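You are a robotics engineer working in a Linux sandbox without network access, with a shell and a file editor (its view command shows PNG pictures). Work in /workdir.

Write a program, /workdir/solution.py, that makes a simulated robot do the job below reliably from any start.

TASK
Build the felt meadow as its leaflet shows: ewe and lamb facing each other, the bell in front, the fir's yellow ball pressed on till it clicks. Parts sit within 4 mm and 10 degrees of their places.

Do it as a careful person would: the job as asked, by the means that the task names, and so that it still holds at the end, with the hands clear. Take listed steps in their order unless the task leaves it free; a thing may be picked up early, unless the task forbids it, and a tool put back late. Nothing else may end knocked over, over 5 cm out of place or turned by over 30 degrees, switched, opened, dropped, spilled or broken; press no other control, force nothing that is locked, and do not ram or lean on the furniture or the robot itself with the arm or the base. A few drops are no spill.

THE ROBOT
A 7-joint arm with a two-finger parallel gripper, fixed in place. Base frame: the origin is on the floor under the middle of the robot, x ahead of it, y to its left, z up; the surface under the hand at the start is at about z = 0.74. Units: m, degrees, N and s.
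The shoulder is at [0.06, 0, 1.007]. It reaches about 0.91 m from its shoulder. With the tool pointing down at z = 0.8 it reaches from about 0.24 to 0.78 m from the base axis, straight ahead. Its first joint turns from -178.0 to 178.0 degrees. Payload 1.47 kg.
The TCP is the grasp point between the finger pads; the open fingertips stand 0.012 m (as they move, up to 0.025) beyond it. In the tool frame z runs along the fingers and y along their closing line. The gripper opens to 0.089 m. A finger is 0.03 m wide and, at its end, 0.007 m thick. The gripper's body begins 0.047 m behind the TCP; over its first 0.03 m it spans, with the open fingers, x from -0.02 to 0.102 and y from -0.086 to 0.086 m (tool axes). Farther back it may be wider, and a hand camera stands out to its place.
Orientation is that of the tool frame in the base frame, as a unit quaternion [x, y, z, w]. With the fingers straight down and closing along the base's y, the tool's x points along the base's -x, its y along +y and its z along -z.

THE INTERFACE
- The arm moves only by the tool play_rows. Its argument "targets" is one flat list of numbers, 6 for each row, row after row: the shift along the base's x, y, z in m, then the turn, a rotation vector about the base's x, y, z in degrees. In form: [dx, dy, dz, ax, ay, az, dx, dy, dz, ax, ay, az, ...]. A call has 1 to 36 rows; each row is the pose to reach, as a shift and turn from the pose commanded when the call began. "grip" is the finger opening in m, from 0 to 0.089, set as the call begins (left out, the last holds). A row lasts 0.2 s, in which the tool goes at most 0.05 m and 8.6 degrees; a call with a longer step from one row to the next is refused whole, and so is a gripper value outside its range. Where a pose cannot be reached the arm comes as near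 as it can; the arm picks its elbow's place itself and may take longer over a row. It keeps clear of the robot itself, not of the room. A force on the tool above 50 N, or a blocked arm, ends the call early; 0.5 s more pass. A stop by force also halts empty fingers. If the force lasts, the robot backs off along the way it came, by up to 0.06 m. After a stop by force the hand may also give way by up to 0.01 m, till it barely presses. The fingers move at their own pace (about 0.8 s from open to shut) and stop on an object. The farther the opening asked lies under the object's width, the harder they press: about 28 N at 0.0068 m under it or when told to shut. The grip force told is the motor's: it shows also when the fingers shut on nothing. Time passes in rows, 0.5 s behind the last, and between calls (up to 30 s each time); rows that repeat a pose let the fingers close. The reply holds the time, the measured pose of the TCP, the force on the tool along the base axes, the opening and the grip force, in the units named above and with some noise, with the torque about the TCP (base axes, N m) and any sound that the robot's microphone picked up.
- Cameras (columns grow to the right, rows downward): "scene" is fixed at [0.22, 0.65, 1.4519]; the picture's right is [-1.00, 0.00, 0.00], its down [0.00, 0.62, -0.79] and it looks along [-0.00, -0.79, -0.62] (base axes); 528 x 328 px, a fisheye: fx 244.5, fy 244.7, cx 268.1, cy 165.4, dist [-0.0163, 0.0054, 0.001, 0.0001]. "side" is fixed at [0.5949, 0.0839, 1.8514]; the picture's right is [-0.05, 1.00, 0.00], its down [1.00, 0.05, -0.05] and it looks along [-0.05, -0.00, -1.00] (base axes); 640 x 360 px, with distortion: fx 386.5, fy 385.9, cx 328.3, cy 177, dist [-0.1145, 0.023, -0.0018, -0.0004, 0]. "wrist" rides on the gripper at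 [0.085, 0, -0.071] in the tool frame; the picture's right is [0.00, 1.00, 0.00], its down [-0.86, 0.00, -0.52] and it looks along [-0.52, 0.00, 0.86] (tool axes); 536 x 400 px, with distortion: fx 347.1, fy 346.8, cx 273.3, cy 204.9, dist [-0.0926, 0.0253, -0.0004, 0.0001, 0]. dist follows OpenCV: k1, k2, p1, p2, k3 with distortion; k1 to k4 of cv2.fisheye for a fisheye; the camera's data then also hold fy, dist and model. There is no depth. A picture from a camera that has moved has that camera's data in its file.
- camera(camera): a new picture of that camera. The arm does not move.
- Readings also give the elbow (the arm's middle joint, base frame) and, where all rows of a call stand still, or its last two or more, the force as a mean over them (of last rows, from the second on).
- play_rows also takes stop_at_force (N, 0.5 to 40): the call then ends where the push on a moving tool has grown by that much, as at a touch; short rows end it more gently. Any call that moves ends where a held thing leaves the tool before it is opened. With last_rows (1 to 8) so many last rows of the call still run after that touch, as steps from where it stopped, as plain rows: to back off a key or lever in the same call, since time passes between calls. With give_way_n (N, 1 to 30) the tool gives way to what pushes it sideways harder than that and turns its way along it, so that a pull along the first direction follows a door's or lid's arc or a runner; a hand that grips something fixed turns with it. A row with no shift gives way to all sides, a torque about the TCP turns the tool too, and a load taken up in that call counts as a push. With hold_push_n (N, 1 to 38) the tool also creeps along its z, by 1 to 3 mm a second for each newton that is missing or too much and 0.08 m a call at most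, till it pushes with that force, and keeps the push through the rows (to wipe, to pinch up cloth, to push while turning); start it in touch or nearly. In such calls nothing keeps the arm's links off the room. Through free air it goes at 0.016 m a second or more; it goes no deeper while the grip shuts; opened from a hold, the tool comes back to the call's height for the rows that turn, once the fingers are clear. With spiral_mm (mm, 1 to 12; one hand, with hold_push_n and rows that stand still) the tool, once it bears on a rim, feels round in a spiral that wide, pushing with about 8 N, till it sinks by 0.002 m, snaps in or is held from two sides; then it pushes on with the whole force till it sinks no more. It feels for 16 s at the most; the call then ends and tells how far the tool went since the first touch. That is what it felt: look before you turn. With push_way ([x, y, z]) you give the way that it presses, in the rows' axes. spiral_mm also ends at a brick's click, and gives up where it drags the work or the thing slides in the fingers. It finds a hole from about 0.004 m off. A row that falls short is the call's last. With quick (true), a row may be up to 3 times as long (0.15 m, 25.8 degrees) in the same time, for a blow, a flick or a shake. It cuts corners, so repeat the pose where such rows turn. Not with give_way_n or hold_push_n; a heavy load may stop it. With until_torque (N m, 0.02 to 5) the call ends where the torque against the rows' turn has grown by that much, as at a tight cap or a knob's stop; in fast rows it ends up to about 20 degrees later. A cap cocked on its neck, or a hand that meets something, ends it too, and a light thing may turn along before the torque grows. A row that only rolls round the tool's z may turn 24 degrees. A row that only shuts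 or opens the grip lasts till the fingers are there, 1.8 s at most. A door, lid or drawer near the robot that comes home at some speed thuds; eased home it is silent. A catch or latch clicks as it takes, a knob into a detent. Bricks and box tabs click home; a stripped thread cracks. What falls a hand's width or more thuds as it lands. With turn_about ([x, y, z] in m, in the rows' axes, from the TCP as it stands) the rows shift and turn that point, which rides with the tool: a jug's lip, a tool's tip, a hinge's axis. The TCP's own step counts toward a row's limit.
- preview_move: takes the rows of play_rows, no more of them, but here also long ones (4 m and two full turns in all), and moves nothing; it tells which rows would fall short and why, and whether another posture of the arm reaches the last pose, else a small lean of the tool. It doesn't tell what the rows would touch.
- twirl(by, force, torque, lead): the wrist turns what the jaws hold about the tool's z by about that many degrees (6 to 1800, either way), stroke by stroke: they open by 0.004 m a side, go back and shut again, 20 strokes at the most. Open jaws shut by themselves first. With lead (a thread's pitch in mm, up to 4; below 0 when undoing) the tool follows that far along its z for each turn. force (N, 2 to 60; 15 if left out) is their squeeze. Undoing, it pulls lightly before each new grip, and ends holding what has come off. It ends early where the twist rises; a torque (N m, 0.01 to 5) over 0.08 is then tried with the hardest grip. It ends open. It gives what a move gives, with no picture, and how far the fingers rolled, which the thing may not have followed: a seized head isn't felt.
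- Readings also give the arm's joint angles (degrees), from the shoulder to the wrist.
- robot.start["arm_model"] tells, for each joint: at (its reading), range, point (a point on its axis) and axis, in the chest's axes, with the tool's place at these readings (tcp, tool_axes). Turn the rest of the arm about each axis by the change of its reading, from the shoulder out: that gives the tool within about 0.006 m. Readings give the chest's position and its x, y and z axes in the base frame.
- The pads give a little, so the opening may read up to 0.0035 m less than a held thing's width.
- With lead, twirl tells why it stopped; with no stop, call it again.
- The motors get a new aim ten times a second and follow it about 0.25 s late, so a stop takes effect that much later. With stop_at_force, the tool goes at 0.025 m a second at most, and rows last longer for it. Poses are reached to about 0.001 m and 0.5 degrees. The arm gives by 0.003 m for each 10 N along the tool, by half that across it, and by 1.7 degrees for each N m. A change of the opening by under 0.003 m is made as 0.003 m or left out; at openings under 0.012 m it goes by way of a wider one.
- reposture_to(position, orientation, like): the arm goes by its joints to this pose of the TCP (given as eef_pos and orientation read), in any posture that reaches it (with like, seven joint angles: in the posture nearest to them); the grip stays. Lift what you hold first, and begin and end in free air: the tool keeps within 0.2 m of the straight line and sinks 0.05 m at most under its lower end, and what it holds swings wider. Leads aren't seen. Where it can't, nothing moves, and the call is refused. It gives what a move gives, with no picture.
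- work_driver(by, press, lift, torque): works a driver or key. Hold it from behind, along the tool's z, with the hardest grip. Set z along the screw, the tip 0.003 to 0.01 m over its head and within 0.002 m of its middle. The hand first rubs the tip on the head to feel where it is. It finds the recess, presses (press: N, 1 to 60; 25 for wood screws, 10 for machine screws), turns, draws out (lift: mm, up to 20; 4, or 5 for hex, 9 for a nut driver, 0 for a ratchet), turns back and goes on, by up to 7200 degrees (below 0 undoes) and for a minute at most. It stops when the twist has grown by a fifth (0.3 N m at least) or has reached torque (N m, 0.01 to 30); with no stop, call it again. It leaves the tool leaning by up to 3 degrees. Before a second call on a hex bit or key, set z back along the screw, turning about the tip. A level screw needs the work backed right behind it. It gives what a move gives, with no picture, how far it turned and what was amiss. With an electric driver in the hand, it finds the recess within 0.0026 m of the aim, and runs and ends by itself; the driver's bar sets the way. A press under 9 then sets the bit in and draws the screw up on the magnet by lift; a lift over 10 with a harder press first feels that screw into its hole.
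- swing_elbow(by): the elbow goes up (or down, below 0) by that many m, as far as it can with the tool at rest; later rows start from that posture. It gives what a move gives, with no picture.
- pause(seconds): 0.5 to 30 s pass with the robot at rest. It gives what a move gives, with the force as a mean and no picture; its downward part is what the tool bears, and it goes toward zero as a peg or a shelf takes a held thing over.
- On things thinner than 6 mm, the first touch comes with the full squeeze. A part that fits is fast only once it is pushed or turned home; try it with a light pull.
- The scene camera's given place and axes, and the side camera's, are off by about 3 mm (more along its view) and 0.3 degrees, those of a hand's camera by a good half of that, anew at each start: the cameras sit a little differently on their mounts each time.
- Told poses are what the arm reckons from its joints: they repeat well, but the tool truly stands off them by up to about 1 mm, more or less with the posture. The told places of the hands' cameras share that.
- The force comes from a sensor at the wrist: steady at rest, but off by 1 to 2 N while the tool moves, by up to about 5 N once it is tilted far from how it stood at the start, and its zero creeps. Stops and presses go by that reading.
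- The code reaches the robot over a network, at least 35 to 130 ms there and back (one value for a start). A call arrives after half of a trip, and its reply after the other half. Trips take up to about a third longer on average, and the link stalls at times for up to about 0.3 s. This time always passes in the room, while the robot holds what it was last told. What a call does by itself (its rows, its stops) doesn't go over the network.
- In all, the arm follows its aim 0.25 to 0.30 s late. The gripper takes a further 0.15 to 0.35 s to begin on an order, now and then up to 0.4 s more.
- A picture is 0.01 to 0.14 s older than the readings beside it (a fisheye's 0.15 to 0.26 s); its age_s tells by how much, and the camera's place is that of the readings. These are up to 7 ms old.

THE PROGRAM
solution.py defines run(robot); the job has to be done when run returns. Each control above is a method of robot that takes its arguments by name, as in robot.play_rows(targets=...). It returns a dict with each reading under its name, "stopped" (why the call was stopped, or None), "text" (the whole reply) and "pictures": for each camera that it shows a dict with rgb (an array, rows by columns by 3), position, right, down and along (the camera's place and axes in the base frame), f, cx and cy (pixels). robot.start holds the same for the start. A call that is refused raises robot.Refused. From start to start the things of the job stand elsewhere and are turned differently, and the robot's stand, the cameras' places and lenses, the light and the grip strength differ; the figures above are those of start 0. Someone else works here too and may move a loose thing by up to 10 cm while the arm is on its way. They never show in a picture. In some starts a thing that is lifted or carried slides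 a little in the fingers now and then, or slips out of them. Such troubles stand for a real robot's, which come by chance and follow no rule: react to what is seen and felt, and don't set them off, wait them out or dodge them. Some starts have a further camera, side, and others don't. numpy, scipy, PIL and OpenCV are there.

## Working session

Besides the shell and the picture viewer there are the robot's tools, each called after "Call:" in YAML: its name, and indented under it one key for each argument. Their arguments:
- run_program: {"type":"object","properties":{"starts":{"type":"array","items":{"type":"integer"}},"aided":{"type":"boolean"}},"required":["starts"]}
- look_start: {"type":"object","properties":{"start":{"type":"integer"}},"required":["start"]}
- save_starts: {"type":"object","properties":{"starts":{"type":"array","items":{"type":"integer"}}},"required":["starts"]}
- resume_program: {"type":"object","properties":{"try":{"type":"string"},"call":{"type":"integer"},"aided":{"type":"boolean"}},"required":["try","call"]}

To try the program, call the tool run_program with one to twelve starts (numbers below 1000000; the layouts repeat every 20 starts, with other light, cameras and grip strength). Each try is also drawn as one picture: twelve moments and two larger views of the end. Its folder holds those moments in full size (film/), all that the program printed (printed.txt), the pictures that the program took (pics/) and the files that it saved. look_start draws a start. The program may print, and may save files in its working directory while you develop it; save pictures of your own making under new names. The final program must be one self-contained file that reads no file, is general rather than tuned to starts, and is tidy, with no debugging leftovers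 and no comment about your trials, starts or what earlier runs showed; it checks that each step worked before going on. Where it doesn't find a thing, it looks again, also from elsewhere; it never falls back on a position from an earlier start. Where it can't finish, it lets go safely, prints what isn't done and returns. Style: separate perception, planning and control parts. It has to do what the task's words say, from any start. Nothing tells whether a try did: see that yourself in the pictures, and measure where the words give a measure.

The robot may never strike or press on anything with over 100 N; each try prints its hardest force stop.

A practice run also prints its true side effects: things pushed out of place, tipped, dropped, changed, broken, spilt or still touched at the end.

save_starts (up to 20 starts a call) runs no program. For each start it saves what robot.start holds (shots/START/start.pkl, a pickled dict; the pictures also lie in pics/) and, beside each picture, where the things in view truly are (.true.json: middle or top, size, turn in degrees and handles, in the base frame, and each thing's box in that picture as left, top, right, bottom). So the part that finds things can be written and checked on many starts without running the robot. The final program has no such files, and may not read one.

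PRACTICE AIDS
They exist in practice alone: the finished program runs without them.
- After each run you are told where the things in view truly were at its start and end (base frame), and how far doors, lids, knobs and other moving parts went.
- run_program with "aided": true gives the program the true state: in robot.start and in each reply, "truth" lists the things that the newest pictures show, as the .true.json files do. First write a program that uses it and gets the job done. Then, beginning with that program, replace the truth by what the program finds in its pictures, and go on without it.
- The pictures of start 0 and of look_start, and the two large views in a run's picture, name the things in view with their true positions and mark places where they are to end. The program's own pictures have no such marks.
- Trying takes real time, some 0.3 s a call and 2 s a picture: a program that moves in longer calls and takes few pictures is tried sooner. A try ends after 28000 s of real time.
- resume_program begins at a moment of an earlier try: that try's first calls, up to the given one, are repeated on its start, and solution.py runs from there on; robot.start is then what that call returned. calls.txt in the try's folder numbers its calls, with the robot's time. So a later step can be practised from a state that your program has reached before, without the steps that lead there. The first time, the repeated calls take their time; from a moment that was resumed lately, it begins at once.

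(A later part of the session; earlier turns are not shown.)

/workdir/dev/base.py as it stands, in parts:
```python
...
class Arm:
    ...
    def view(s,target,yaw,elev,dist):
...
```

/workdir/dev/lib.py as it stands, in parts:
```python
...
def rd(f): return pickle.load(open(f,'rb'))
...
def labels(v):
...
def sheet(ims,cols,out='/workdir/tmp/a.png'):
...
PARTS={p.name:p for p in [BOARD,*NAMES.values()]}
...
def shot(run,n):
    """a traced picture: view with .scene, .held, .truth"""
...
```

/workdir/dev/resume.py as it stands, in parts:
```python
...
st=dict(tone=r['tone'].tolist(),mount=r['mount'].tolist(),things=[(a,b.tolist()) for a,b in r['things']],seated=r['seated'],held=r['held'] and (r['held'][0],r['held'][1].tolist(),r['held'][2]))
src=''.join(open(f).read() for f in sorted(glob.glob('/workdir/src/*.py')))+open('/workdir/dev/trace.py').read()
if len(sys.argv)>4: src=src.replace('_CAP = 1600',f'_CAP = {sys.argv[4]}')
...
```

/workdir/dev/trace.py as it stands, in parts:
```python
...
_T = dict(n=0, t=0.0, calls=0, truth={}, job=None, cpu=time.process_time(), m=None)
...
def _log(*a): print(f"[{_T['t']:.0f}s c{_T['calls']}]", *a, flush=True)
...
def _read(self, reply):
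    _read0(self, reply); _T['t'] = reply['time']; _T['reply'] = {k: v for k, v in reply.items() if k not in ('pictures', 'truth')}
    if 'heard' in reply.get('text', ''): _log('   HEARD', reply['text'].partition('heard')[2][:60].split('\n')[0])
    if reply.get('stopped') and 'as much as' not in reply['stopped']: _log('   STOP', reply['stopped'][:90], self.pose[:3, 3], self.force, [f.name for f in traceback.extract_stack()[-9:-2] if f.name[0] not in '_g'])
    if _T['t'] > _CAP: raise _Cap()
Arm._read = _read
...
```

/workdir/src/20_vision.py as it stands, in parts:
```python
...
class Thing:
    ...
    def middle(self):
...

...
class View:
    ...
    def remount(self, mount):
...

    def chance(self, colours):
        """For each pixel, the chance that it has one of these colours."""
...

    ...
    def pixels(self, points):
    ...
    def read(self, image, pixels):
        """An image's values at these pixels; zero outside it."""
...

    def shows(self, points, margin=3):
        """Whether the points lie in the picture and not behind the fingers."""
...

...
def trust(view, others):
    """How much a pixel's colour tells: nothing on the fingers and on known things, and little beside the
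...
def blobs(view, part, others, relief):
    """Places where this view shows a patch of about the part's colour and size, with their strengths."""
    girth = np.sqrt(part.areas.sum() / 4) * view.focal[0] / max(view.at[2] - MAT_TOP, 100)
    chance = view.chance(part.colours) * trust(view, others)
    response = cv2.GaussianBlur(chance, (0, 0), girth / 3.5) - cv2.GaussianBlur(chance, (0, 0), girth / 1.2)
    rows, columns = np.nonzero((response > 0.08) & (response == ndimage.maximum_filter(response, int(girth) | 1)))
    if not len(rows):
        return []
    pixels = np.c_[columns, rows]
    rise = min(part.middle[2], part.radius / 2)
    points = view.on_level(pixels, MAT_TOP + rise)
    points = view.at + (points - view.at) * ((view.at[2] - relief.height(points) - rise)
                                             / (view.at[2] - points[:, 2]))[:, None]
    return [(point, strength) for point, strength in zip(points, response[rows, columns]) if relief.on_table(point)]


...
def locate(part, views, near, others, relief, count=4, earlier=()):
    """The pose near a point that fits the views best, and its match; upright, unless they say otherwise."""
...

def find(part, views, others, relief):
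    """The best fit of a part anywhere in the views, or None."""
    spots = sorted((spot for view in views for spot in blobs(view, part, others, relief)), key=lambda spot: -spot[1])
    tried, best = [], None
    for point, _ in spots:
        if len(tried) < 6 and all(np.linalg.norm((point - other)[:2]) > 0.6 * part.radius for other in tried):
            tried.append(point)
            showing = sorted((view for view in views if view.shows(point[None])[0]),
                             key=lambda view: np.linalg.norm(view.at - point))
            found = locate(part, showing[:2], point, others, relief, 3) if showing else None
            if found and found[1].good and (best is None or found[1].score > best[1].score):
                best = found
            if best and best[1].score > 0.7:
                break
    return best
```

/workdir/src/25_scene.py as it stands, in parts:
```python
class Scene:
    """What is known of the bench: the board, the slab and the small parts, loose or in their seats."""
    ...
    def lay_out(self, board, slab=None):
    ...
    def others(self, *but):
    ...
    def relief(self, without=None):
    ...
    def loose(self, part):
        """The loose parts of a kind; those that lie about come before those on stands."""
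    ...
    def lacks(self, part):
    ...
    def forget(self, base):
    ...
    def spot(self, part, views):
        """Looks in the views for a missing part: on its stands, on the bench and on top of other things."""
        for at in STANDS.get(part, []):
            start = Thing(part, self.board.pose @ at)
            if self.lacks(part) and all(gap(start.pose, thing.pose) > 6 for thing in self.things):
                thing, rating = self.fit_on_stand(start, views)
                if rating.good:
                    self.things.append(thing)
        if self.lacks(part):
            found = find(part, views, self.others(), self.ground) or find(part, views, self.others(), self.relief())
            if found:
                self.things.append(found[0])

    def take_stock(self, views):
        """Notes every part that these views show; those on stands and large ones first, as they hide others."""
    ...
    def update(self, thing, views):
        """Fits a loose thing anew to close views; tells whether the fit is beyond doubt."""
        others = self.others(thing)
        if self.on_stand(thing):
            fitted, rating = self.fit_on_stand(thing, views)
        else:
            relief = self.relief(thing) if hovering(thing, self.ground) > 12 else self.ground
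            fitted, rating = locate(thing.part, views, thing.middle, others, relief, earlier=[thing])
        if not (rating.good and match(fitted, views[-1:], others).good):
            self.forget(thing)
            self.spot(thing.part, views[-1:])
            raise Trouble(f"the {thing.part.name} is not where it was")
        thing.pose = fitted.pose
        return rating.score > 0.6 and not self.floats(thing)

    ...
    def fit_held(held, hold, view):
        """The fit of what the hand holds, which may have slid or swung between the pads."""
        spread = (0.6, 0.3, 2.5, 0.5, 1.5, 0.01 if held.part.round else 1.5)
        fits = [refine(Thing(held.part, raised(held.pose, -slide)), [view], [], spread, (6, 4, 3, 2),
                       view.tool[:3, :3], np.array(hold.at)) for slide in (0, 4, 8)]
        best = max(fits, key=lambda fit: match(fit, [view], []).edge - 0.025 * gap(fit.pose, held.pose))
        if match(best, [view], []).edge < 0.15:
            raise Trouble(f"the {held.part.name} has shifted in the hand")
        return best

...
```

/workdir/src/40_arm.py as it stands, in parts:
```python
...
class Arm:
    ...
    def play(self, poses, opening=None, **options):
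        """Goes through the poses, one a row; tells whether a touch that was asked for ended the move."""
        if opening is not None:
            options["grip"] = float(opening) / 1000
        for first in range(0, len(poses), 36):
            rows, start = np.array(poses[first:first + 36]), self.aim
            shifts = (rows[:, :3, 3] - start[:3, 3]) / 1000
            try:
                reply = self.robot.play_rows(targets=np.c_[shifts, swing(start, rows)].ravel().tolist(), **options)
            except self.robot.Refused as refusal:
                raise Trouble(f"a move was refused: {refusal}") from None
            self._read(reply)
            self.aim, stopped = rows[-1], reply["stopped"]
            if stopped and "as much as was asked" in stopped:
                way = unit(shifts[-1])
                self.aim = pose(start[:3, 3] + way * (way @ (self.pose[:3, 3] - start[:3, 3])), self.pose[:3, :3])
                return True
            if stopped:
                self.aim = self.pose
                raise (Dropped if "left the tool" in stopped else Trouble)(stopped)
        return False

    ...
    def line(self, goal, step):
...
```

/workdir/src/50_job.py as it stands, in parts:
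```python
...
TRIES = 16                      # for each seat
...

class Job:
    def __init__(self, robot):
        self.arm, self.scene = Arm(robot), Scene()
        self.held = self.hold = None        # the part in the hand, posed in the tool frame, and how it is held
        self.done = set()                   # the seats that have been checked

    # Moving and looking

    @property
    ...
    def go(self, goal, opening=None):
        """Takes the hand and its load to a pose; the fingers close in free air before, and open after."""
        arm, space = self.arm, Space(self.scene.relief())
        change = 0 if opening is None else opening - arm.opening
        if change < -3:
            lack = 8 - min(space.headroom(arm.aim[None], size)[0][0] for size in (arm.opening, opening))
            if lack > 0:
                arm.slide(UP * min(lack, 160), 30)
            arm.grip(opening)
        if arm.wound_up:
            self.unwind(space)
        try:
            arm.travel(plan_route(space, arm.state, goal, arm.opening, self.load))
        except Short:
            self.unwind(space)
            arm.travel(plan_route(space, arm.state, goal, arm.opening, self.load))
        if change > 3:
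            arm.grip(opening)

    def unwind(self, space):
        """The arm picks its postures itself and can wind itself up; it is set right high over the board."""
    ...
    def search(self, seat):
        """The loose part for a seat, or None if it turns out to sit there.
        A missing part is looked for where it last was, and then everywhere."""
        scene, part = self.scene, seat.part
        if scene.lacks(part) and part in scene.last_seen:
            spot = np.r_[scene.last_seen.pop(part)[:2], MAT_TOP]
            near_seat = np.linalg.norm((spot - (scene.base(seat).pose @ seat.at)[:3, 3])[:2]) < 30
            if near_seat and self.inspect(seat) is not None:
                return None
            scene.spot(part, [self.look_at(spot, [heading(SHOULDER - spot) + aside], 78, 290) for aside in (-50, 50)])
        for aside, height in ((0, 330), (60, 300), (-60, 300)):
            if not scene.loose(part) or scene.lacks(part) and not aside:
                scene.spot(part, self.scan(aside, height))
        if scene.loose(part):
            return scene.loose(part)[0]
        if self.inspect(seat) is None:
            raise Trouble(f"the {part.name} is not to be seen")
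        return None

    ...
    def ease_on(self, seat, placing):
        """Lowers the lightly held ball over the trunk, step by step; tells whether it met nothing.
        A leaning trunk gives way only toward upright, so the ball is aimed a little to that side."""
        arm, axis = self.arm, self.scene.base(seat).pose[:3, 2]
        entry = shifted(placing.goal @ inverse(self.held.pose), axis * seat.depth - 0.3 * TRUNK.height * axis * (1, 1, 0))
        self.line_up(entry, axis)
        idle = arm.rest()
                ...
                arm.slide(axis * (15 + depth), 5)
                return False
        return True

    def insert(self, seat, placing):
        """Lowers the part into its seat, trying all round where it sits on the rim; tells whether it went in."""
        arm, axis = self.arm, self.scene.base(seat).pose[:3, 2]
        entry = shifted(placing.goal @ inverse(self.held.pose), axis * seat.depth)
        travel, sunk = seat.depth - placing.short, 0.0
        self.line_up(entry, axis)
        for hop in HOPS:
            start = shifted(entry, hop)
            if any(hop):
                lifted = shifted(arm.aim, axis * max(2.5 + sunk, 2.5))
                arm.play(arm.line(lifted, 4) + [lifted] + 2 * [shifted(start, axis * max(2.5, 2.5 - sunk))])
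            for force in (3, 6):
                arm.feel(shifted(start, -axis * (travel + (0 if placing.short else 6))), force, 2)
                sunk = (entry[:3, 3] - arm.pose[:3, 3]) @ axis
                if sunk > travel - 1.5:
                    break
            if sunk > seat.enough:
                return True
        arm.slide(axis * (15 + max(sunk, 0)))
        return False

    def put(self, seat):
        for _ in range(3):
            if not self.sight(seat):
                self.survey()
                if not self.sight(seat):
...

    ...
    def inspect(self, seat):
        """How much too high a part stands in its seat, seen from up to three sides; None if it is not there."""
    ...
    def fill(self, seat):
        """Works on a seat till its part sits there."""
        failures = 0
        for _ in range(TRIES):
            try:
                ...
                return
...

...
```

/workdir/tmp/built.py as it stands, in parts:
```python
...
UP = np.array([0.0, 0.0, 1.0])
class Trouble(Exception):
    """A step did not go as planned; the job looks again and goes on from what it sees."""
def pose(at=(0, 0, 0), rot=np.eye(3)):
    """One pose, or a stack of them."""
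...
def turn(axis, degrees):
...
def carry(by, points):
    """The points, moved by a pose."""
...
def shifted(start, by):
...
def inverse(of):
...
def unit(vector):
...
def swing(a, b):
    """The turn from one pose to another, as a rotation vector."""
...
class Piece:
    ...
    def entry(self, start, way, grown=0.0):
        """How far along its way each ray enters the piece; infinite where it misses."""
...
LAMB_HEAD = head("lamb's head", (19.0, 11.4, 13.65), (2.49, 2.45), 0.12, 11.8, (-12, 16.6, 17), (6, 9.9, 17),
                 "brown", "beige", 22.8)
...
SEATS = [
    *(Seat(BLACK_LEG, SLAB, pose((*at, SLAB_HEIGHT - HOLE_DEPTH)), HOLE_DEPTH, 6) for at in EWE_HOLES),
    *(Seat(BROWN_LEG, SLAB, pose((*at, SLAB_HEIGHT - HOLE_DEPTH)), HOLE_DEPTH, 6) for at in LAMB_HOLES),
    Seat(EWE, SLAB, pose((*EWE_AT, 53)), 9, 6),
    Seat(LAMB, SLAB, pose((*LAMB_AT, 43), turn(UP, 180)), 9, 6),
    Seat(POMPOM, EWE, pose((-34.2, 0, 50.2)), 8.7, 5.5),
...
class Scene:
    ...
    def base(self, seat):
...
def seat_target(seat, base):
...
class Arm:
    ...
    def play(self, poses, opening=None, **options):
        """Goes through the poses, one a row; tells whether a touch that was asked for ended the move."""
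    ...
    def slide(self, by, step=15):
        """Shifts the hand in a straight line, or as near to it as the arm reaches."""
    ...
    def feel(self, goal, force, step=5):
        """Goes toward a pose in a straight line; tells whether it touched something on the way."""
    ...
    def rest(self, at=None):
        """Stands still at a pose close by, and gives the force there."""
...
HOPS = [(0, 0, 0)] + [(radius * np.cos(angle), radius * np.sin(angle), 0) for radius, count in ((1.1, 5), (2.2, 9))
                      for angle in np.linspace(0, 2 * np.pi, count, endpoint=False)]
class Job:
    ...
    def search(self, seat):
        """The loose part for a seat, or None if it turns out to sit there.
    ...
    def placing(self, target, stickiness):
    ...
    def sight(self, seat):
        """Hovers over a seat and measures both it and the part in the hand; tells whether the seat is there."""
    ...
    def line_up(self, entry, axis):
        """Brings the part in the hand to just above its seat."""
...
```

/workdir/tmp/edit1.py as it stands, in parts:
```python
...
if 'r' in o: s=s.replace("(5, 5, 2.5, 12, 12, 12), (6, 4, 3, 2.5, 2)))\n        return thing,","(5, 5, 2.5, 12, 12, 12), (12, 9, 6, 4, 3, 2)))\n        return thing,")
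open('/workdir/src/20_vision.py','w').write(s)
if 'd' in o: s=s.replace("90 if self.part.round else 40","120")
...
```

```bash
cd /workdir && cat > tmp/e.py <<'E'
seat=SEATS[1]; job.sight(seat); placing=job.placing(seat_target(seat,scene.base(seat)),10)
axis=UP; entry=shifted(placing.goal@inverse(job.held.pose),axis*seat.depth)
T=[t for t in _T['truth'] if t['name']=='meadow slab'][0]; S=pose(np.array(T['centre'])*1000,turn(UP,T['yaw'])); _log(T['centre'],T['yaw'])
hole=carry(S,seat.at[:3,3]); _log('hole true-est',(hole-placing.goal[:3,3])[:2],'tool x',entry[:2,0])
job.line_up(entry,axis); idle=arm.rest(); t0=np.array(_T['reply']['wrist_torque'])
for hop in HOPS:
    start=shifted(entry,hop); arm.play(2*[shifted(start,axis*2.5)])
    hit=arm.feel(shifted(start,-axis*5),3,2); f0=arm.force-idle; z0=(entry[2,3]-arm.pose[2,3]); f=arm.rest(shifted(arm.aim,-axis*0.8))-idle
    _log(np.array(hop[:2]),(arm.pose[:3,3]-entry[:3,3]),hit,f0,f,(np.array(_T['reply']['wrist_torque'])-t0)*1000)
    arm.play(2*[shifted(arm.aim,axis*(2.5+z0))])
E
python dev/resume.py 038_start114 14 tmp/e.py 2000
```

```text
picture call 59
```

Call:
resume_program:
  try: "038_start114"
  call: 58
  aided: true

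```text
start 114: the program ran to its end; ended at 169 s after 66 calls; force stops 0; side effects: fm ewe leg1 is still touched; picture: runs/039_start114/film.png
truly, at the start (base frame, m): meadow slab middle [0.566, 0.24, 0.761], turned -45.0 degrees; black leg middle [0.346, 0.248, 0.779], turned -45.0 degrees; black leg middle [0.377, 0.217, 0.779], turned -45.0 degrees; black leg middle [0.408, 0.186, 0.779], turned -45.0 degrees; black leg middle [0.439, 0.155, 0.779], turned -45.0 degrees; ewe body middle [0.384, 0.535, 0.785], turned 134.0 degrees; ewe head middle [0.257, 0.419, 0.763], turned 134.0 degrees; bell collar middle [0.4, 0.386, 0.76], turned -35.0 degrees; tail pompom middle [0.352, 0.313, 0.757], turned -108.0 degrees; brown leg middle [0.48, 0.114, 0.774], turned -45.0 degrees; brown leg middle [0.511, 0.083, 0.774], turned -45.0 degrees; brown leg middle [0.542, 0.052, 0.774], turned -45.0 degrees; brown leg middle [0.573, 0.021, 0.774], turned -45.0 degrees; lamb body middle [0.688, -0.098, 0.775], turned 122.0 degrees; lamb head middle [0.237, 0.331, 0.761], turned 137.0 degrees; fir trunk middle [0.672, 0.021, 0.816], turned -45.0 degrees
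truly, at the end (base frame, m): meadow slab middle [0.566, 0.24, 0.761], turned -45.0 degrees; black leg middle [0.49, 0.325, 0.785], turned -60.0 degrees; black leg middle [0.513, 0.343, 0.802], turned -29.0 degrees; black leg middle [0.408, 0.186, 0.779], turned -45.0 degrees; black leg middle [0.439, 0.155, 0.779], turned -45.0 degrees; ewe body middle [0.384, 0.535, 0.785], turned 134.0 degrees; ewe head middle [0.257, 0.419, 0.763], turned 134.0 degrees; bell collar middle [0.4, 0.386, 0.76], turned -35.0 degrees; tail pompom middle [0.352, 0.313, 0.757], turned -108.0 degrees; brown leg middle [0.48, 0.114, 0.774], turned -45.0 degrees; lamb body middle [0.688, -0.098, 0.775], turned 122.0 degrees; lamb head middle [0.237, 0.331, 0.761], turned 137.0 degrees; fir trunk middle [0.672, 0.021, 0.816], turned -45.0 degrees; largest fir tier middle [0.781, 0.018, 0.759], turned -45.0 degrees; large fir tier middle [0.815, 0.132, 0.759], turned -101.0 degrees; small fir tier middle [0.869, 0.02, 0.756], turned -130.0 degrees
[169s c66] END cpu 1
```

```bash
cd /workdir && cut -c1-200 runs/039_start114/log.txt | sed 's/ \+/ /g'
```

```text
[92s c2] v1 held d[0. 0.2 1.4] r[-0.3 -1. -0. ] m0.91/0.74/0.85 TRUE[ 0.8 -0.8 -1.9] tilt0
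[92s c2] v1 base d[ 0.2 -0.4 0. ] r[-0. -0. 0.] m0.61/0.97/0.72
[92s c2] [0.566, 0.24, 0.761] -45.0
[92s c2] hole true-est [0.3 1. ] tool x [0.9 0.5]
[102s c9] [0 0] [ 0.4 -0.1 -3.3] True [-0.1 -0.4 0. ] [-0.3 -0.5 1.8] [30. 70. 10.]
[107s c13] [1.1 0. ] [ 1.5 0.5 -1.1] True [ 0.2 -0.5 0.3] [-0.2 -0.7 1.9] [10. 90. 10.]
[111s c17] [0.3 1. ] [ 1.2 1.4 -0.7] True [-0.1 -0.5 0.8] [-0.2 -0.6 2.5] [50. 60. 10.]
[116s c21] [-0.9 0.6] [ 0. 0.3 -3.7] True [ 0.4 -0.4 -0.1] [ 0.2 -0.5 0.8] [-20. 50. 10.]
[121s c25] [-0.9 -0.6] [ 0.1 -0.4 -5. ] False [-0.4 -0.2 0.4] [-0.2 -0.2 0.3] [20. 20. 20.]
[126s c29] [ 0.3 -1. ] [ 1.1 -0.3 -2. ] True [-0.2 -0.4 0.7] [-0.6 -0.4 2.2] [70. 40. 10.]
[130s c33] [2.2 0. ] [ 3.8 1.2 -0.8] True [-0.1 -0.2 0.7] [-0.4 -0.5 2.5] [-10. 40. 10.]
[135s c37] [1.7 1.4] [ 3. 1.7 -0.7] True [ 0. -0.3 0.4] [-0.3 -0.4 2.2] [ 0. 10. 10.]
[140s c41] [0.4 2.2] [ 1.9 2.6 -0.7] True [-0.4 -0.2 0.5] [-0.6 -0.5 2.5] [30. 0. 10.]
[144s c45] [-1.1 1.9] [ 0.6 2.9 -0.9] True [-0.1 -0.4 0.4] [-0.4 -0.5 2.3] [20. 50. 10.]
[149s c49] [-2.1 0.8] [ 0.2 0.5 -3.7] True [ 0.2 -0.5 0.9] [ 0.5 -0.8 1.3] [ 0. 0. 10.]
[154s c53] [-2.1 -0.8] [-0.2 -0.7 -5.9] False [-0.1 -0.2 0.3] [ 0.1 -0.1 0.3] [20. 60. 10.]
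[159s c57] [-1.1 -1.9] [ 1. -1.5 -1.6] True [-0.1 -0.2 0.6] [-0.5 -0.1 2.1] [50. 50. 20.]
[163s c61] [ 0.4 -2.2] [ 2.5 -1.8 -1. ] True [ 0.2 -0.1 0.6] [-0.2 -0.4 2.2] [30. 40. 10.]
[168s c65] [ 1.7 -1.4] [ 4. -0.8 -0.9] True [ 0.2 -0.4 0.9] [-0.3 -0.5 2.6] [20. 70. 10.]
[169s c66] END cpu 1
```

```bash
cd /workdir && sed -n 64,76p runs/039_start114/calls.txt | cut -c1-260; cat > tmp/e.py <<'E'
seat=SEATS[1]; job.sight(seat); placing=job.placing(seat_target(seat,scene.base(seat)),10)
axis=UP; entry=shifted(placing.goal@inverse(job.held.pose),axis*seat.depth+(3,3,0))
job.line_up(entry,axis)
P=lambda: arm.pose[:3,3]-entry[:3,3]
A=lambda: arm.aim[:3,3]-entry[:3,3]
for k in range(6):
    arm.play(3*[shifted(entry,axis*2.5)]); a=P()
    arm.feel(shifted(entry,-axis*5),3,2); b=P(); c=A()
    if k==0: _log(_T['reply']['text'][:700])
    arm.rest(); d=P()
    _log('up',a,'touch',b,'aim',c,'rest',d,swing(entry,arm.pose),arm.force)
E
python dev/resume.py 038_start114 14 tmp/e.py 2000
```

```text
64 98.1 s play_rows
65 99.1 s play_rows
66 100.7 s play_rows
67 101.9 s play_rows
68 102.9 s play_rows
69 103.9 s play_rows
70 105.3 s play_rows
71 106.6 s play_rows
72 107.6 s play_rows
73 108.6 s play_rows
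74 110.0 s play_rows
75 111.2 s play_rows
76 112.2 s play_rows
picture call 59
```

Call:
resume_program:
  try: "038_start114"
  call: 58

```text
start 114: the program ran to its end; ended at 119 s after 22 calls; force stops 0; side effects: fm ewe leg1 is still touched; picture: runs/040_start114/film.png
truly, at the start (base frame, m): meadow slab middle [0.566, 0.24, 0.761], turned -45.0 degrees; black leg middle [0.346, 0.248, 0.779], turned -45.0 degrees; black leg middle [0.377, 0.217, 0.779], turned -45.0 degrees; black leg middle [0.408, 0.186, 0.779], turned -45.0 degrees; black leg middle [0.439, 0.155, 0.779], turned -45.0 degrees; ewe body middle [0.384, 0.535, 0.785], turned 134.0 degrees; ewe head middle [0.257, 0.419, 0.763], turned 134.0 degrees; bell collar middle [0.4, 0.386, 0.76], turned -35.0 degrees; tail pompom middle [0.352, 0.313, 0.757], turned -108.0 degrees; brown leg middle [0.48, 0.114, 0.774], turned -45.0 degrees; brown leg middle [0.511, 0.083, 0.774], turned -45.0 degrees; brown leg middle [0.542, 0.052, 0.774], turned -45.0 degrees; brown leg middle [0.573, 0.021, 0.774], turned -45.0 degrees; lamb body middle [0.688, -0.098, 0.775], turned 122.0 degrees; lamb head middle [0.237, 0.331, 0.761], turned 137.0 degrees; fir trunk middle [0.672, 0.021, 0.816], turned -45.0 degrees
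truly, at the end (base frame, m): meadow slab middle [0.566, 0.24, 0.761], turned -45.0 degrees; black leg middle [0.49, 0.325, 0.785], turned -60.0 degrees; black leg middle [0.513, 0.348, 0.799], turned -30.0 degrees; black leg middle [0.408, 0.186, 0.779], turned -45.0 degrees; black leg middle [0.439, 0.155, 0.779], turned -45.0 degrees; ewe body middle [0.384, 0.535, 0.785], turned 134.0 degrees; ewe head middle [0.257, 0.419, 0.763], turned 134.0 degrees; bell collar middle [0.4, 0.386, 0.76], turned -35.0 degrees; tail pompom middle [0.352, 0.313, 0.757], turned -108.0 degrees; brown leg middle [0.48, 0.114, 0.774], turned -45.0 degrees; lamb body middle [0.688, -0.098, 0.775], turned 122.0 degrees; lamb head middle [0.237, 0.331, 0.761], turned 137.0 degrees; fir trunk middle [0.672, 0.021, 0.816], turned -45.0 degrees; largest fir tier middle [0.781, 0.018, 0.759], turned -45.0 degrees; large fir tier middle [0.815, 0.132, 0.759], turned -101.0 degrees; small fir tier middle [0.869, 0.021, 0.756], turned -130.0 degrees
[119s c22] END cpu 1
```

```bash
cd /workdir && tail -n +3 runs/040_start114/log.txt | cut -c1-700 | sed 's/ \+/ /g'
```

```text
[99s c6] time: 98.8
eef_pos: [0.5122, 0.3456, 0.8319]
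orientation: [0.966, 0.26, 0.007, -0.007]
force: [-0.1, -0.3, 0.8]
wrist_torque: [0.03, 0.03, 0.01]
grip_width: 0.0109
gripper_force: 23.9
joint angles: [-94.5, -44.7, 120.4, 101.4, 45.1, 60.0, -20.8]
elbow: [0.1229, 0.221, 1.197]
joints allow a turn about the tool's z of: [200.0, -170.0]
chest position: [0.0001, -0.0001, 1.007]
chest axes: [[1.0, 0.0, 0.0], [0.0, 1.0, 0.0], [0.0, 0.0, 1.0]]
stopped in row 4: the force on the tool changed by as much as was asked; the commanded pose now lies on the row's line, as far along as the tool got
[100s c7] up [-0. 0. 2.8] touch [ 0.1 0.1 -0.6] aim [ 0. 0. -0.6] rest [ 0.2 0.2 -0.6] [0. 0. 0.2] [ 0.1 -0.2 0.5]
[104s c10] up [ 0.6 -0.5 2.5] touch [ 0.6 -0.5 -0.7] aim [ 0. 0. -0.7] rest [ 0.7 -0.4 -0.7] [-0.4 -0.2 -0.4] [ 0.1 -0.3 0.4]
[108s c13] up [ 0.6 -0.1 2.8] touch [ 0.3 0.2 -0.7] aim [ 0. 0. -0.7] rest [ 0.4 0.3 -0.7] [0. 0. 0.2] [-0.3 -0.4 0.6]
[112s c16] up [0.4 0.3 2.5] touch [ 0.2 0.6 -0.7] aim [ 0. 0. -0.7] rest [ 0.3 0.7 -0.7] [0. 0. 0.2] [-0.2 -0.3 0.5]
[115s c19] up [0.4 0.6 2.7] touch [ 0.3 0.7 -0.6] aim [ 0. 0. -0.6] rest [ 0.4 0.8 -0.6] [0. 0. 0.2] [0. 0. 0.6]
[119s c22] up [0.4 0.6 2.6] touch [ 0.3 1.1 -0.6] aim [ 0. 0. -0.6] rest [ 0.4 1.1 -0.6] [ 0. 0. -0.4] [ 0.2 -0.3 0.4]
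[119s c22] END cpu 1
```

```bash
cd /workdir && cat > tmp/e.py <<'E'
seat=SEATS[1]; job.sight(seat); placing=job.placing(seat_target(seat,scene.base(seat)),10)
axis=UP; entry=shifted(placing.goal@inverse(job.held.pose),axis*seat.depth+(3,3,0))
job.line_up(entry,axis)
P=lambda: (arm.pose[:3,3]-entry[:3,3])[:2]
def away():
    arm.slide(UP*40); arm.slide(UP*-40); return P()
for mode in ('plain','feel-notouch','touch'):
    s=[]
    for k in range(12):
        arm.play(2*[shifted(entry,axis*(2.5 if mode=='touch' else 7))])
        if mode=='plain': arm.play(2*[shifted(entry,axis*3)])
        elif mode=='touch': arm.feel(shifted(entry,-axis*5),3,2)
        else: arm.feel(shifted(entry,axis*3),3,2)
        s.append(P())
    arm.play(2*[shifted(entry,axis*3)])
    _log(mode,' '.join(map(str,s[1::2])),'away',away(),swing(entry,arm.pose))
E
python dev/resume.py 038_start114 14 tmp/e.py 2000
```

```text
picture call 59
```

Call:
resume_program:
  try: "038_start114"
  call: 58

```text
start 114: the program ran to its end; ended at 192 s after 87 calls; force stops 0; side effects: fm ewe leg1 is still touched; picture: runs/041_start114/film.png
truly, at the start (base frame, m): meadow slab middle [0.566, 0.24, 0.761], turned -45.0 degrees; black leg middle [0.346, 0.248, 0.779], turned -45.0 degrees; black leg middle [0.377, 0.217, 0.779], turned -45.0 degrees; black leg middle [0.408, 0.186, 0.779], turned -45.0 degrees; black leg middle [0.439, 0.155, 0.779], turned -45.0 degrees; ewe body middle [0.384, 0.535, 0.785], turned 134.0 degrees; ewe head middle [0.257, 0.419, 0.763], turned 134.0 degrees; bell collar middle [0.4, 0.386, 0.76], turned -35.0 degrees; tail pompom middle [0.352, 0.313, 0.757], turned -108.0 degrees; brown leg middle [0.48, 0.114, 0.774], turned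 -45.0 degrees; brown leg middle [0.511, 0.083, 0.774], turned -45.0 degrees; brown leg middle [0.542, 0.052, 0.774], turned -45.0 degrees; brown leg middle [0.573, 0.021, 0.774], turned -45.0 degrees; lamb body middle [0.688, -0.098, 0.775], turned 122.0 degrees; lamb head middle [0.237, 0.331, 0.761], turned 137.0 degrees; fir trunk middle [0.672, 0.021, 0.816], turned -45.0 degrees
truly, at the end (base frame, m): meadow slab middle [0.566, 0.24, 0.761], turned -45.0 degrees; black leg middle [0.49, 0.325, 0.785], turned -60.0 degrees; black leg middle [0.513, 0.347, 0.803], turned -30.0 degrees; black leg middle [0.408, 0.186, 0.779], turned -45.0 degrees; black leg middle [0.439, 0.155, 0.779], turned -45.0 degrees; ewe body middle [0.384, 0.535, 0.785], turned 134.0 degrees; ewe head middle [0.257, 0.419, 0.763], turned 134.0 degrees; bell collar middle [0.4, 0.386, 0.76], turned -35.0 degrees; tail pompom middle [0.352, 0.313, 0.757], turned -108.0 degrees; brown leg middle [0.48, 0.114, 0.774], turned -45.0 degrees; lamb body middle [0.688, -0.098, 0.775], turned 122.0 degrees; lamb head middle [0.237, 0.331, 0.761], turned 137.0 degrees; fir trunk middle [0.672, 0.021, 0.816], turned -45.0 degrees; largest fir tier middle [0.781, 0.018, 0.759], turned -45.0 degrees; large fir tier middle [0.815, 0.132, 0.759], turned -101.0 degrees; small fir tier middle [0.869, 0.021, 0.756], turned -130.0 degrees
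[192s c87] END cpu 1
```

```bash
cd /workdir && tail -n +3 runs/041_start114/log.txt | cut -c1-300 | sed 's/ \+/ /g'
```

```text
[126s c33] plain [ 0.4 -0.3] [ 0.1 -0.1] [0. 0.6] [-0.1 0.3] [0.2 0.4] [0.2 0. ] away [ 0.2 -0.3] [0. 0.1 0.2]
[159s c60] feel-notouch [-0.1 -0.4] [-0.1 0.3] [0. 0.4] [0.1 0.4] [0.2 0.4] [0. 0.6] away [0.3 0.1] [0. 0.1 0.2]
[192s c87] touch [0.4 0.2] [0.2 0.6] [0.4 0.4] [0.2 0.2] [0.3 0.6] [-0.3 0.2] away [ 0.1 -0.1] [ 0.2 -0.2 0. ]
[192s c87] END cpu 1
```

```bash
cd /workdir && python - <<'E'
import re,glob,collections
for f in sorted(glob.glob('/workdir/runs/038_*/log.txt')):
    name=None; out=[]
    for l in open(f):
        m=re.search(r'TAKE (.*) h\d',l)
        if m: name=m[1]
        m=re.search(r'c(\d+)\]\s+v(\d+) held',l)
        if m: c=m[1]+'/v'+m[2]
        m=re.search(r'insert (\w+) short([\d.]+) T\[(.*?)\]',l)
        if m:
            T=[float(x) for x in m[3].split(',') if x]
            if len(T)>4: print(f.split('start')[1][:3],c,name[:7],m[2],' '.join(map(str,T)))
E
```

```text
102 96/v20 black l 0.0 17.5 17.1 17.7 17.3 17.5 17.5 17.1 5.1
104 74/v17 black l 0.0 17.7 18.0 17.6 17.6 18.4 18.4 17.7 17.6 17.5 5.3
104 249/v45 lamb's  0.0 14.4 13.5 15.0 14.8 14.5 14.5 13.8 13.5 6.8
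104 493/v83 small t 0.0 54.6 54.6 54.8 54.8 54.8 54.8 4.1
105 71/v17 black l 0.0 18.5 18.5 18.8 19.1 18.9 18.8 5.7
105 169/v29 brown l 0.0 18.7 18.6 18.8 19.0 19.3 19.3 18.7 18.8 18.1 5.8
105 245/v40 lamb's  0.0 13.5 13.5 13.9 13.9 14.1 14.1 13.1 6.6
105 474/v78 small t 0.0 54.1 54.1 54.0 54.0 53.8 53.8 53.8 54.0 2.8
106 221/v40 lamb's  0.0 14.6 14.1 14.7 14.7 15.3 15.3 16.8 16.6 16.2 16.1 13.9 7.6
107 114/v23 brown l 0.0 19.0 18.6 19.5 19.4 19.3 19.3 19.0 6.6
107 163/v29 brown l 0.0 18.9 18.9 20.0 20.1 19.9 19.9 20.3 20.3 20.4 20.4 18.6 6.3
109 38/v13 black l 0.0 17.6 17.5 17.9 18.0 17.7 17.7 17.2 5.3
109 91/v19 black l 0.0 18.4 18.2 19.0 19.1 19.2 6.3
109 123/v22 black l 0.0 17.7 17.4 18.4 18.3 14.4 5.4
112 139/v26 brown l 0.0 17.4 17.2 18.3 18.1 17.5 17.5 4.9
114 31/v11 black l 0.0 17.6 17.4 18.0 18.0 17.7 17.8 5.3
114 59/v14 black l 0.0 17.4 17.2 17.6 17.4 17.0 17.2 18.4 18.3 18.3 18.2 18.4 18.3 17.8 17.7 17.5 17.4 17.6 17.5 17.7 17.5 17.5 17.2 17.2 17.0 16.7 16.3 16.1 15.8 15.9 15.6
114 338/v65 black l 0.0 17.8 17.9 18.0 17.8 18.3 18.3 5.4
114 366/v68 black l 0.0 17.0 16.7 17.5 17.5 17.2 17.0 4.6
114 509/v88 lamb's  0.0 16.2 15.8 16.1 15.9 15.8 16.0 16.0 16.0 16.2 16.1 14.7 14.5 16.0 16.0 16.0 16.1 16.1 16.1 16.1 16.1 16.0 15.9 16.1 16.1 14.5 7.2
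115 72/v17 black l 0.0 17.5 17.6 17.8 17.8 18.2 18.1 17.5 17.3 16.3 4.8
115 127/v23 brown l 0.0 17.6 17.8 18.3 18.3 18.7 18.7 17.9 17.9 5.8
128 162/v29 brown l 0.0 18.0 17.9 18.6 18.7 18.9 18.9 19.0 18.9 13.2 5.9
133 218/v40 lamb's  0.0 16.0 15.3 14.9 14.5 15.8 15.1 17.6 16.7 15.0 7.6
```

```bash
cd /workdir && cat > tmp/pr.py <<'E'
import numpy as np
HOPS=[(0,0)]+[(r*np.cos(a),r*np.sin(a)) for r,c in ((1.1,5),(2.2,9)) for a in np.linspace(0,2*np.pi,c,endpoint=False)]
spots=np.mgrid[-3:3.1:0.2,-3:3.1:0.2].reshape(2,-1).T
def nxt(t,P):
    t=np.array(t); off=np.linalg.norm(spots[:,None]-t[:,:2],axis=2)
    costs=(spots**2).sum(1)/P['s']**2+P['a']*np.exp(-(off/P['r'])**2).sum(1); fits=[]
    for slope,doubt in ((1,0),(0,P['d'])):
        lv=t[:,2]-slope*np.maximum(2-off,0); m=lv.mean(1)
        fits.append(doubt+P['k']*np.log1p(((lv-m[:,None])/0.35)**2).sum(1)+(m/1.2)**2)
    return spots[(costs+np.min(fits,0)).argmin()]
def sim(P,slope,bev,sig,N=600):
    rng=np.random.default_rng(1); out=[]
    for _ in range(N):
        h=rng.normal(0,sig,2); lv=rng.normal(-0.3,0.7); t=[]; p=np.zeros(2)
        for k in range(15):
            p=(np.array(HOPS[k]) if P is None else nxt(t,P) if t else p)+rng.normal(0,0.3,2)
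            tip=p+rng.normal(0,0.15,2); r=np.linalg.norm(tip-h)
            if r<0.7: break
            t.append([*p,lv+slope*max(bev-r,0)+rng.normal(0,0.15)])
        else: k=15
        out.append(k+1)
    o=np.array(out); return f"{o.mean():.1f}/{(o>7).mean():.2f}"
for P in (None,dict(s=1.2,a=12,r=.55,d=3,k=2),dict(s=1.5,a=10,r=.7,d=3,k=3),dict(s=1.2,a=10,r=.8,d=4,k=3),dict(s=1.5,a=6,r=.8,d=4,k=3),dict(s=1.5,a=8,r=.7,d=99,k=3),dict(s=1.2,a=8,r=.8,d=99,k=2)):
    print(P,[sim(P,*a) for a in ((1,2,.6),(1,2,1.2),(.6,2.3,1.0),(1,1.3,1.0),(0,0,.6),(0,0,1.0))])
E
python tmp/pr.py
```

```text
None ['4.9/0.19', '8.6/0.49', '7.2/0.38', '7.2/0.38', '4.9/0.19', '7.2/0.38']
{'s': 1.2, 'a': 12, 'r': 0.55, 'd': 3, 'k': 2} ['2.7/0.03', '4.3/0.10', '4.1/0.09', '6.0/0.30', '4.8/0.27', '7.1/0.43']
{'s': 1.5, 'a': 10, 'r': 0.7, 'd': 3, 'k': 3} ['2.9/0.03', '4.3/0.10', '4.3/0.14', '7.4/0.39', '6.4/0.36', '8.2/0.47']
{'s': 1.2, 'a': 10, 'r': 0.8, 'd': 4, 'k': 3} ['2.9/0.04', '4.5/0.12', '4.5/0.15', '7.3/0.39', '6.6/0.38', '8.4/0.48']
{'s': 1.5, 'a': 6, 'r': 0.8, 'd': 4, 'k': 3} ['2.8/0.02', '4.2/0.09', '4.2/0.12', '8.0/0.42', '7.5/0.43', '8.7/0.48']
{'s': 1.5, 'a': 8, 'r': 0.7, 'd': 99, 'k': 3} ['2.9/0.03', '4.2/0.09', '4.2/0.11', '7.6/0.39', '6.5/0.34', '9.0/0.49']
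{'s': 1.2, 'a': 8, 'r': 0.8, 'd': 99, 'k': 2} ['3.1/0.06', '4.4/0.11', '4.4/0.15', '7.3/0.36', '7.0/0.37', '9.0/0.49']
```

```bash
cd /workdir && python - <<'E'
p='src/30_plan.py'; s=open(p).read()
s=s.rstrip('\n')+'''


def next_probe(touches):
    """Where to feel for a hole next, after touches at (x, y, depth) round the place where it was seen.
    Where the hole's mouth is bevelled, a part sinks the deeper the nearer it is to the middle."""
    spots, touches = np.mgrid[-3:3.1:0.2, -3:3.1:0.2].reshape(2, -1).T, np.array(touches)
    off, misfit = np.linalg.norm(spots[:, None] - touches[:, :2], axis=2), np.inf
    for bevel, doubt in ((2, 0), (0, 3)):
        rims = touches[:, 2] - np.maximum(bevel - off, 0)
        rim = rims.mean(1)
        misfit = np.minimum(misfit, doubt + 2 * np.log1p(((rims - rim[:, None]) / 0.35) ** 2).sum(1) + (rim / 1.2) ** 2)
    return spots[(misfit + ((spots / 1.2) ** 2).sum(1) + 12 * np.exp(-(off / 0.55) ** 2).sum(1)).argmin()]


'''
open(p,'w').write(s)

p='src/50_job.py'; s=open(p).read()
a=s.index('HOPS = '); b=s.index('class Job')
s=s[:a]+'PROBES = 8                      # touches on the rim of a hole before the hand looks again\n\n\n'+s[b:]
a=s.index('    def insert('); b=s.index('    def put(')
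s=s[:a]+'''    def insert(self, seat, placing):
        """Lowers the part into its seat, and feels for the hole if it sits on the rim; tells whether it went in."""
        arm, axis = self.arm, self.scene.base(seat).pose[:3, 2]
        start = entry = shifted(placing.goal @ inverse(self.held.pose), axis * seat.depth)
        mouth, travel = carry(self.held.pose, seat.mouth), seat.depth - placing.short
        touches, lags = [], []
        self.line_up(entry, axis)
        for _ in range(PROBES):
            for force in (3, 6):
                arm.feel(shifted(start, -axis * (travel + (0 if placing.short else 6))), force, 2)
                off = carry(arm.pose, mouth) - carry(entry, mouth)
                sunk = -off @ axis
                if sunk > travel - 1.5:
                    break
            if sunk > seat.enough:
                return True
            touches.append([*(off + axis * sunk)[:2], sunk])
            lags.append(touches[-1][:2] - (start - entry)[:2, 3])
            start = shifted(entry, [*next_probe(touches) - np.mean(lags, axis=0), 0])
            lifted = shifted(arm.aim, axis * max(2.5 + sunk, 2.5))
            arm.play(arm.line(lifted, 4) + [lifted] + 2 * [shifted(start, axis * max(2.5, 2.5 - sunk))])
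        arm.slide(axis * 12)
        return False

'''+s[b:]
s=s.replace('''        if arm.wound_up:
            self.unwind(space)
''','''        if arm.wound_up:
            with suppress(Trouble):
                self.unwind(space)
''')
open(p,'w').write(s)

p='src/40_arm.py'; s=open(p).read()
old=s[s.index('            if stopped and "as much'):s.index('        return False\n')]
s=s.replace(old,'''            if not stopped:
                continue
            self.aim = self.pose
            if "row's line" in stopped:
                way = unit(shifts[-1])
                self.aim = pose(start[:3, 3] + way * (way @ (self.pose[:3, 3] - start[:3, 3])), self.pose[:3, :3])
            if "as much as was asked" in stopped:
                return True
            raise (Dropped if "left the tool" in stopped else Trouble)(stopped)
''')
open(p,'w').write(s)

p='src/25_scene.py'; s=open(p).read()
s=s.replace("for slide in (0, 4, 8)]","for slide in (-5, 0, 4, 8)]")
open(p,'w').write(s)
p='dev/trace.py'; s=open(p).read()
s=s.replace("    if _T['t'] > _CAP","    if reply.get('stopped') and 'as much as' in reply['stopped'] and \"row's line\" not in reply['stopped']: _log('   OFFLINE', reply['stopped'][-60:])\n    if _T['t'] > _CAP")
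open(p,'w').write(s)
E
cat > tmp/f7.py <<'E'
exec(open('/workdir/dev/lib.py').read())
run='038_start106'; ims=[]; P=np.array([272,621,757.])
for n in list(range(57,73)):
    v=shot(run,n)
    if not v.shows(P[None])[0]: continue
    m=v.pixels(P[None])[0]; sz=200; sc=2.2; M=np.array([[-sc,0,sz/2+m[0]*sc],[0,-sc,sz/2+m[1]*sc]])
    B=sorted(blobs(v,LAMB_HEAD,v.scene.others(),v.scene.ground),key=lambda b:-b[1])
    print(n,carry(inverse(v.scene.board.pose),P),[(round(np.linalg.norm((p-P)[:2])),round(float(s),2)) for p,s in B][:9])
    ims+= [cv2.warpAffine(im,M,(sz,sz),flags=cv2.INTER_CUBIC) for im in (v.rgb,labels(v))]
sheet(ims,6)
E
python tmp/f7.py
```

```text
57 [-376.39  101.06   17.  ] [(4, 0.14), (165, 0.13), (121, 0.11), (313, 0.11), (96, 0.1), (314, 0.1), (214, 0.1), (165, 0.09), (196, 0.09)]
58 [-376.39  101.06   17.  ] [(470, 0.18), (264, 0.15), (173, 0.14), (191, 0.13), (3, 0.13), (298, 0.12), (133, 0.12), (173, 0.1), (328, 0.1)]
66 [-376.39  101.06   17.  ] [(316, 0.14), (4, 0.14), (241, 0.1), (165, 0.09), (198, 0.09), (165, 0.09)]
67 [-376.39  101.06   17.  ] [(4, 0.14), (293, 0.14), (374, 0.11), (216, 0.1), (231, 0.1), (277, 0.1), (197, 0.1), (159, 0.09), (165, 0.09)]
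```

View /workdir/tmp/a.png

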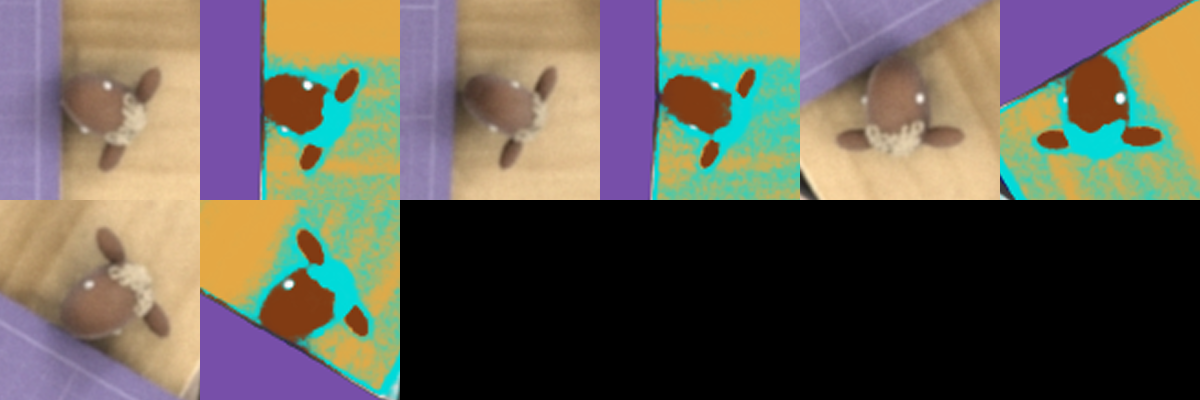

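```bash
cd /workdir && cat > tmp/f8.py <<'E'
exec(open('/workdir/dev/lib.py').read())
run='038_start106'; P=np.array([272,621,757.])
for ns in (range(1,10),range(57,62),range(62,67),range(67,72)):
    V=[shot(run,n) for n in ns]; sc=shot(run,57).scene; O=sc.others()
    for v in V: v.remount(sc.mount)
    for col in (("brown","beige"),("brown",)):
        LAMB_HEAD.colours=col
        S=sorted((s for v in V for s in blobs(v,LAMB_HEAD,O,sc.ground)),key=lambda s:-s[1])
        print(col,[(round(np.linalg.norm((p-P)[:2])),round(float(s),2)) for p,s in S][:12])
    sh=sorted((v for v in V if v.shows(P[None])[0]),key=lambda v:np.linalg.norm(v.at-P))
    t,m=locate(LAMB_HEAD,sh[:2],P,O,sc.ground,3); print(t.middle-P,t.tilt,m)
E
python tmp/f8.py
```

```text
('brown', 'beige') [(750, 0.5), (748, 0.49), (540, 0.46), (715, 0.41), (713, 0.38), (443, 0.36), (290, 0.31), (580, 0.3), (407, 0.29), (499, 0.29), (497, 0.28), (495, 0.27)]
('brown',) [(581, 0.27), (443, 0.27), (494, 0.23), (500, 0.23), (539, 0.22), (539, 0.22), (540, 0.21), (578, 0.21), (498, 0.2), (496, 0.2), (458, 0.19), (458, 0.19)]
[ 0.52  2.45 -1.27] 17.58833037684742 Match(seen=np.float64(0.9999711446800895), fill=np.float64(0.9134415859095643), edge=np.float64(0.6887958134127306))
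('brown', 'beige') [(357, 0.35), (393, 0.35), (486, 0.34), (519, 0.32), (492, 0.26), (550, 0.21), (538, 0.2), (544, 0.2), (470, 0.18), (406, 0.16), (264, 0.15), (508, 0.14)]
('brown',) [(550, 0.2), (544, 0.19), (538, 0.18), (4, 0.15), (3, 0.15), (826, 0.14), (640, 0.12), (312, 0.1), (465, 0.1), (213, 0.09), (397, 0.09), (467, 0.09)]
[ 1.07  3.27 -0.66] 18.287130083283873 Match(seen=np.float64(0.9989793584513151), fill=np.float64(0.9193455028214949), edge=np.float64(0.6591318819015448))
('brown', 'beige') [(393, 0.39), (358, 0.38), (510, 0.27), (546, 0.25), (550, 0.22), (297, 0.22), (407, 0.2), (589, 0.17), (456, 0.17), (316, 0.14), (4, 0.14), (546, 0.14)]
('brown',) [(550, 0.22), (418, 0.2), (546, 0.18), (590, 0.17), (505, 0.17), (3, 0.15), (537, 0.11), (546, 0.11), (301, 0.11), (570, 0.1), (292, 0.1), (392, 0.1)]
[ 0.83  2.77 -0.56] 20.449751386400163 Match(seen=np.float64(0.9963450889134176), fill=np.float64(0.9247968668789879), edge=np.float64(0.7260520910778404))
('brown', 'beige') [(463, 0.29), (551, 0.21), (470, 0.2), (408, 0.19), (496, 0.19), (308, 0.18), (399, 0.15), (639, 0.15), (313, 0.15), (4, 0.14), (399, 0.14), (293, 0.14)]
('brown',) [(551, 0.2), (4, 0.15), (636, 0.13), (819, 0.11), (311, 0.11), (835, 0.1), (563, 0.1), (568, 0.1), (293, 0.1), (285, 0.1), (457, 0.1), (511, 0.1)]
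[ 0.91  2.54 -0.68] 19.933375789894736 Match(seen=np.float64(0.9963122611666094), fill=np.float64(0.9222921682925733), edge=np.float64(0.6756017795418795))
```

```bash
cd /workdir && python - <<'E'
p='src/20_vision.py'; s=open(p).read()
s=s.replace("chance = view.chance(part.colours) * trust(view, others)","chance = view.chance(part.palette[np.bincount(part.shades, part.areas).argmax()]) * trust(view, others)")
s=s.replace('''def find(part, views, others, relief):
    """The best fit of a part anywhere in the views, or None."""''','''def find(part, views, others, relief, mistaken):
    """The best fit of a part anywhere in the views, or None. Places that have misled twice are left out."""''')
s=s.replace('''        if len(tried) < 6 and all(''','''        if sum(np.linalg.norm((point - other)[:2]) < 15 for other in mistaken) > 1:
            continue
        if len(tried) < (6 if best else 16) and all(''')
open(p,'w').write(s)
p='src/25_scene.py'; s=open(p).read()
s=s.replace('''the place where it was
''','''the place where it was
        self.mistaken = []          # places where a close look did not show the part that is wanted now
''')
s=s.replace('''            found = find(part, views, self.others(), self.ground) or find(part, views, self.others(), self.relief())
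''','''            found = (find(part, views, self.others(), self.ground, self.mistaken)
                     or find(part, views, self.others(), self.relief(), self.mistaken))
''')
s=s.replace('''            self.forget(thing)
            self.spot(''','''            self.forget(thing)
            self.mistaken.append(thing.middle)
            self.spot(''')
open(p,'w').write(s)
p='src/50_job.py'; s=open(p).read()
s=s.replace('''        if self.inspect(seat) is None:
            raise Trouble(f"the {part.name} is not to be seen")''','''        scene.mistaken.clear()
        if self.inspect(seat) is None:
            raise Trouble(f"the {part.name} is not to be seen")''')
s=s.replace('''        failures = 0
        for _ in range(TRIES):''','''        failures, self.scene.mistaken = 0, []
        for _ in range(TRIES):''')
open(p,'w').write(s)
E
cat > tmp/f9.py <<'E'
exec(open('/workdir/dev/lib.py').read())
from multiprocessing import Pool
for p in PARTS.values(): print(p.name,p.palette[np.bincount(p.shades,p.areas).argmax()],end='; ')
print()
def one(run):
    ns=[n for n in range(1,14) if 'survey' in rd(f'/workdir/runs/{run}/v{n:03d}.pkl')['where']]
    s0=shot(run,ns[-1]+1).scene; V=[shot(run,n) for n in ns]
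    for v in V: v.remount(s0.mount)
    sc=Scene(); sc.lay_out(s0.board,s0.slab); t=time.process_time(); sc.take_stock(V); t=time.process_time()-t
    out=[]
    for p in {s.part for s in SEATS}:
        a,b=sc.loose(p),s0.loose(p)
        if len(a)!=len(b): out.append(f"{p.name}:{len(b)}->{len(a)}"+str([carry(inverse(sc.board.pose),x.middle).round() for x in a]))
        elif len(a)==1 and np.linalg.norm(a[0].middle-b[0].middle)>8: out.append(f"{p.name} moved {np.linalg.norm(a[0].middle-b[0].middle):.0f}")
    return run,round(t),[p.name for p in {s.part for s in SEATS} if sc.lacks(p)],out
with Pool(4) as p:
    for r in p.map(one,[f.split('/')[-1] for f in sorted(glob.glob('/workdir/runs/038_*')+glob.glob('/workdir/runs/033_*'))]): print(*r)
E
python tmp/f9.py
```

```text
board ('mat',); slab ('grass',); black leg ('dark',); brown leg ('brown',); ewe's body ('white',); lamb's body ('beige',); ewe's head ('dark',); lamb's head ('brown',); collar ('red',); tail pompom ('white',); yellow ball ('yellow', 'cloth'); largest tier ('fir',); large tier ('fir',); small tier ('fir',); smallest tier ('fir',); trunk ('wood',); 
033_start100 10 [] []
033_start101 10 [] []
033_start103 9 [] []
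033_start108 11 [] []
033_start110 9 [] []
033_start111 11 [] []
033_start113 11 [] []
033_start116 23 [] []
033_start117 24 [] []
033_start118 10 [] []
038_start102 11 [] []
038_start104 83 [] ["lamb's body:0->1[array([  81., -151.,   70.])]"]
038_start105 11 [] []
038_start106 44 [] ["lamb's head:0->1[array([-378.,  103.,   16.])]"]
038_start107 9 [] []
038_start109 11 [] []
038_start112 14 [] []
038_start114 10 [] []
038_start115 10 [] []
038_start121 10 [] []
038_start128 11 [] []
038_start133 15 [] []
```

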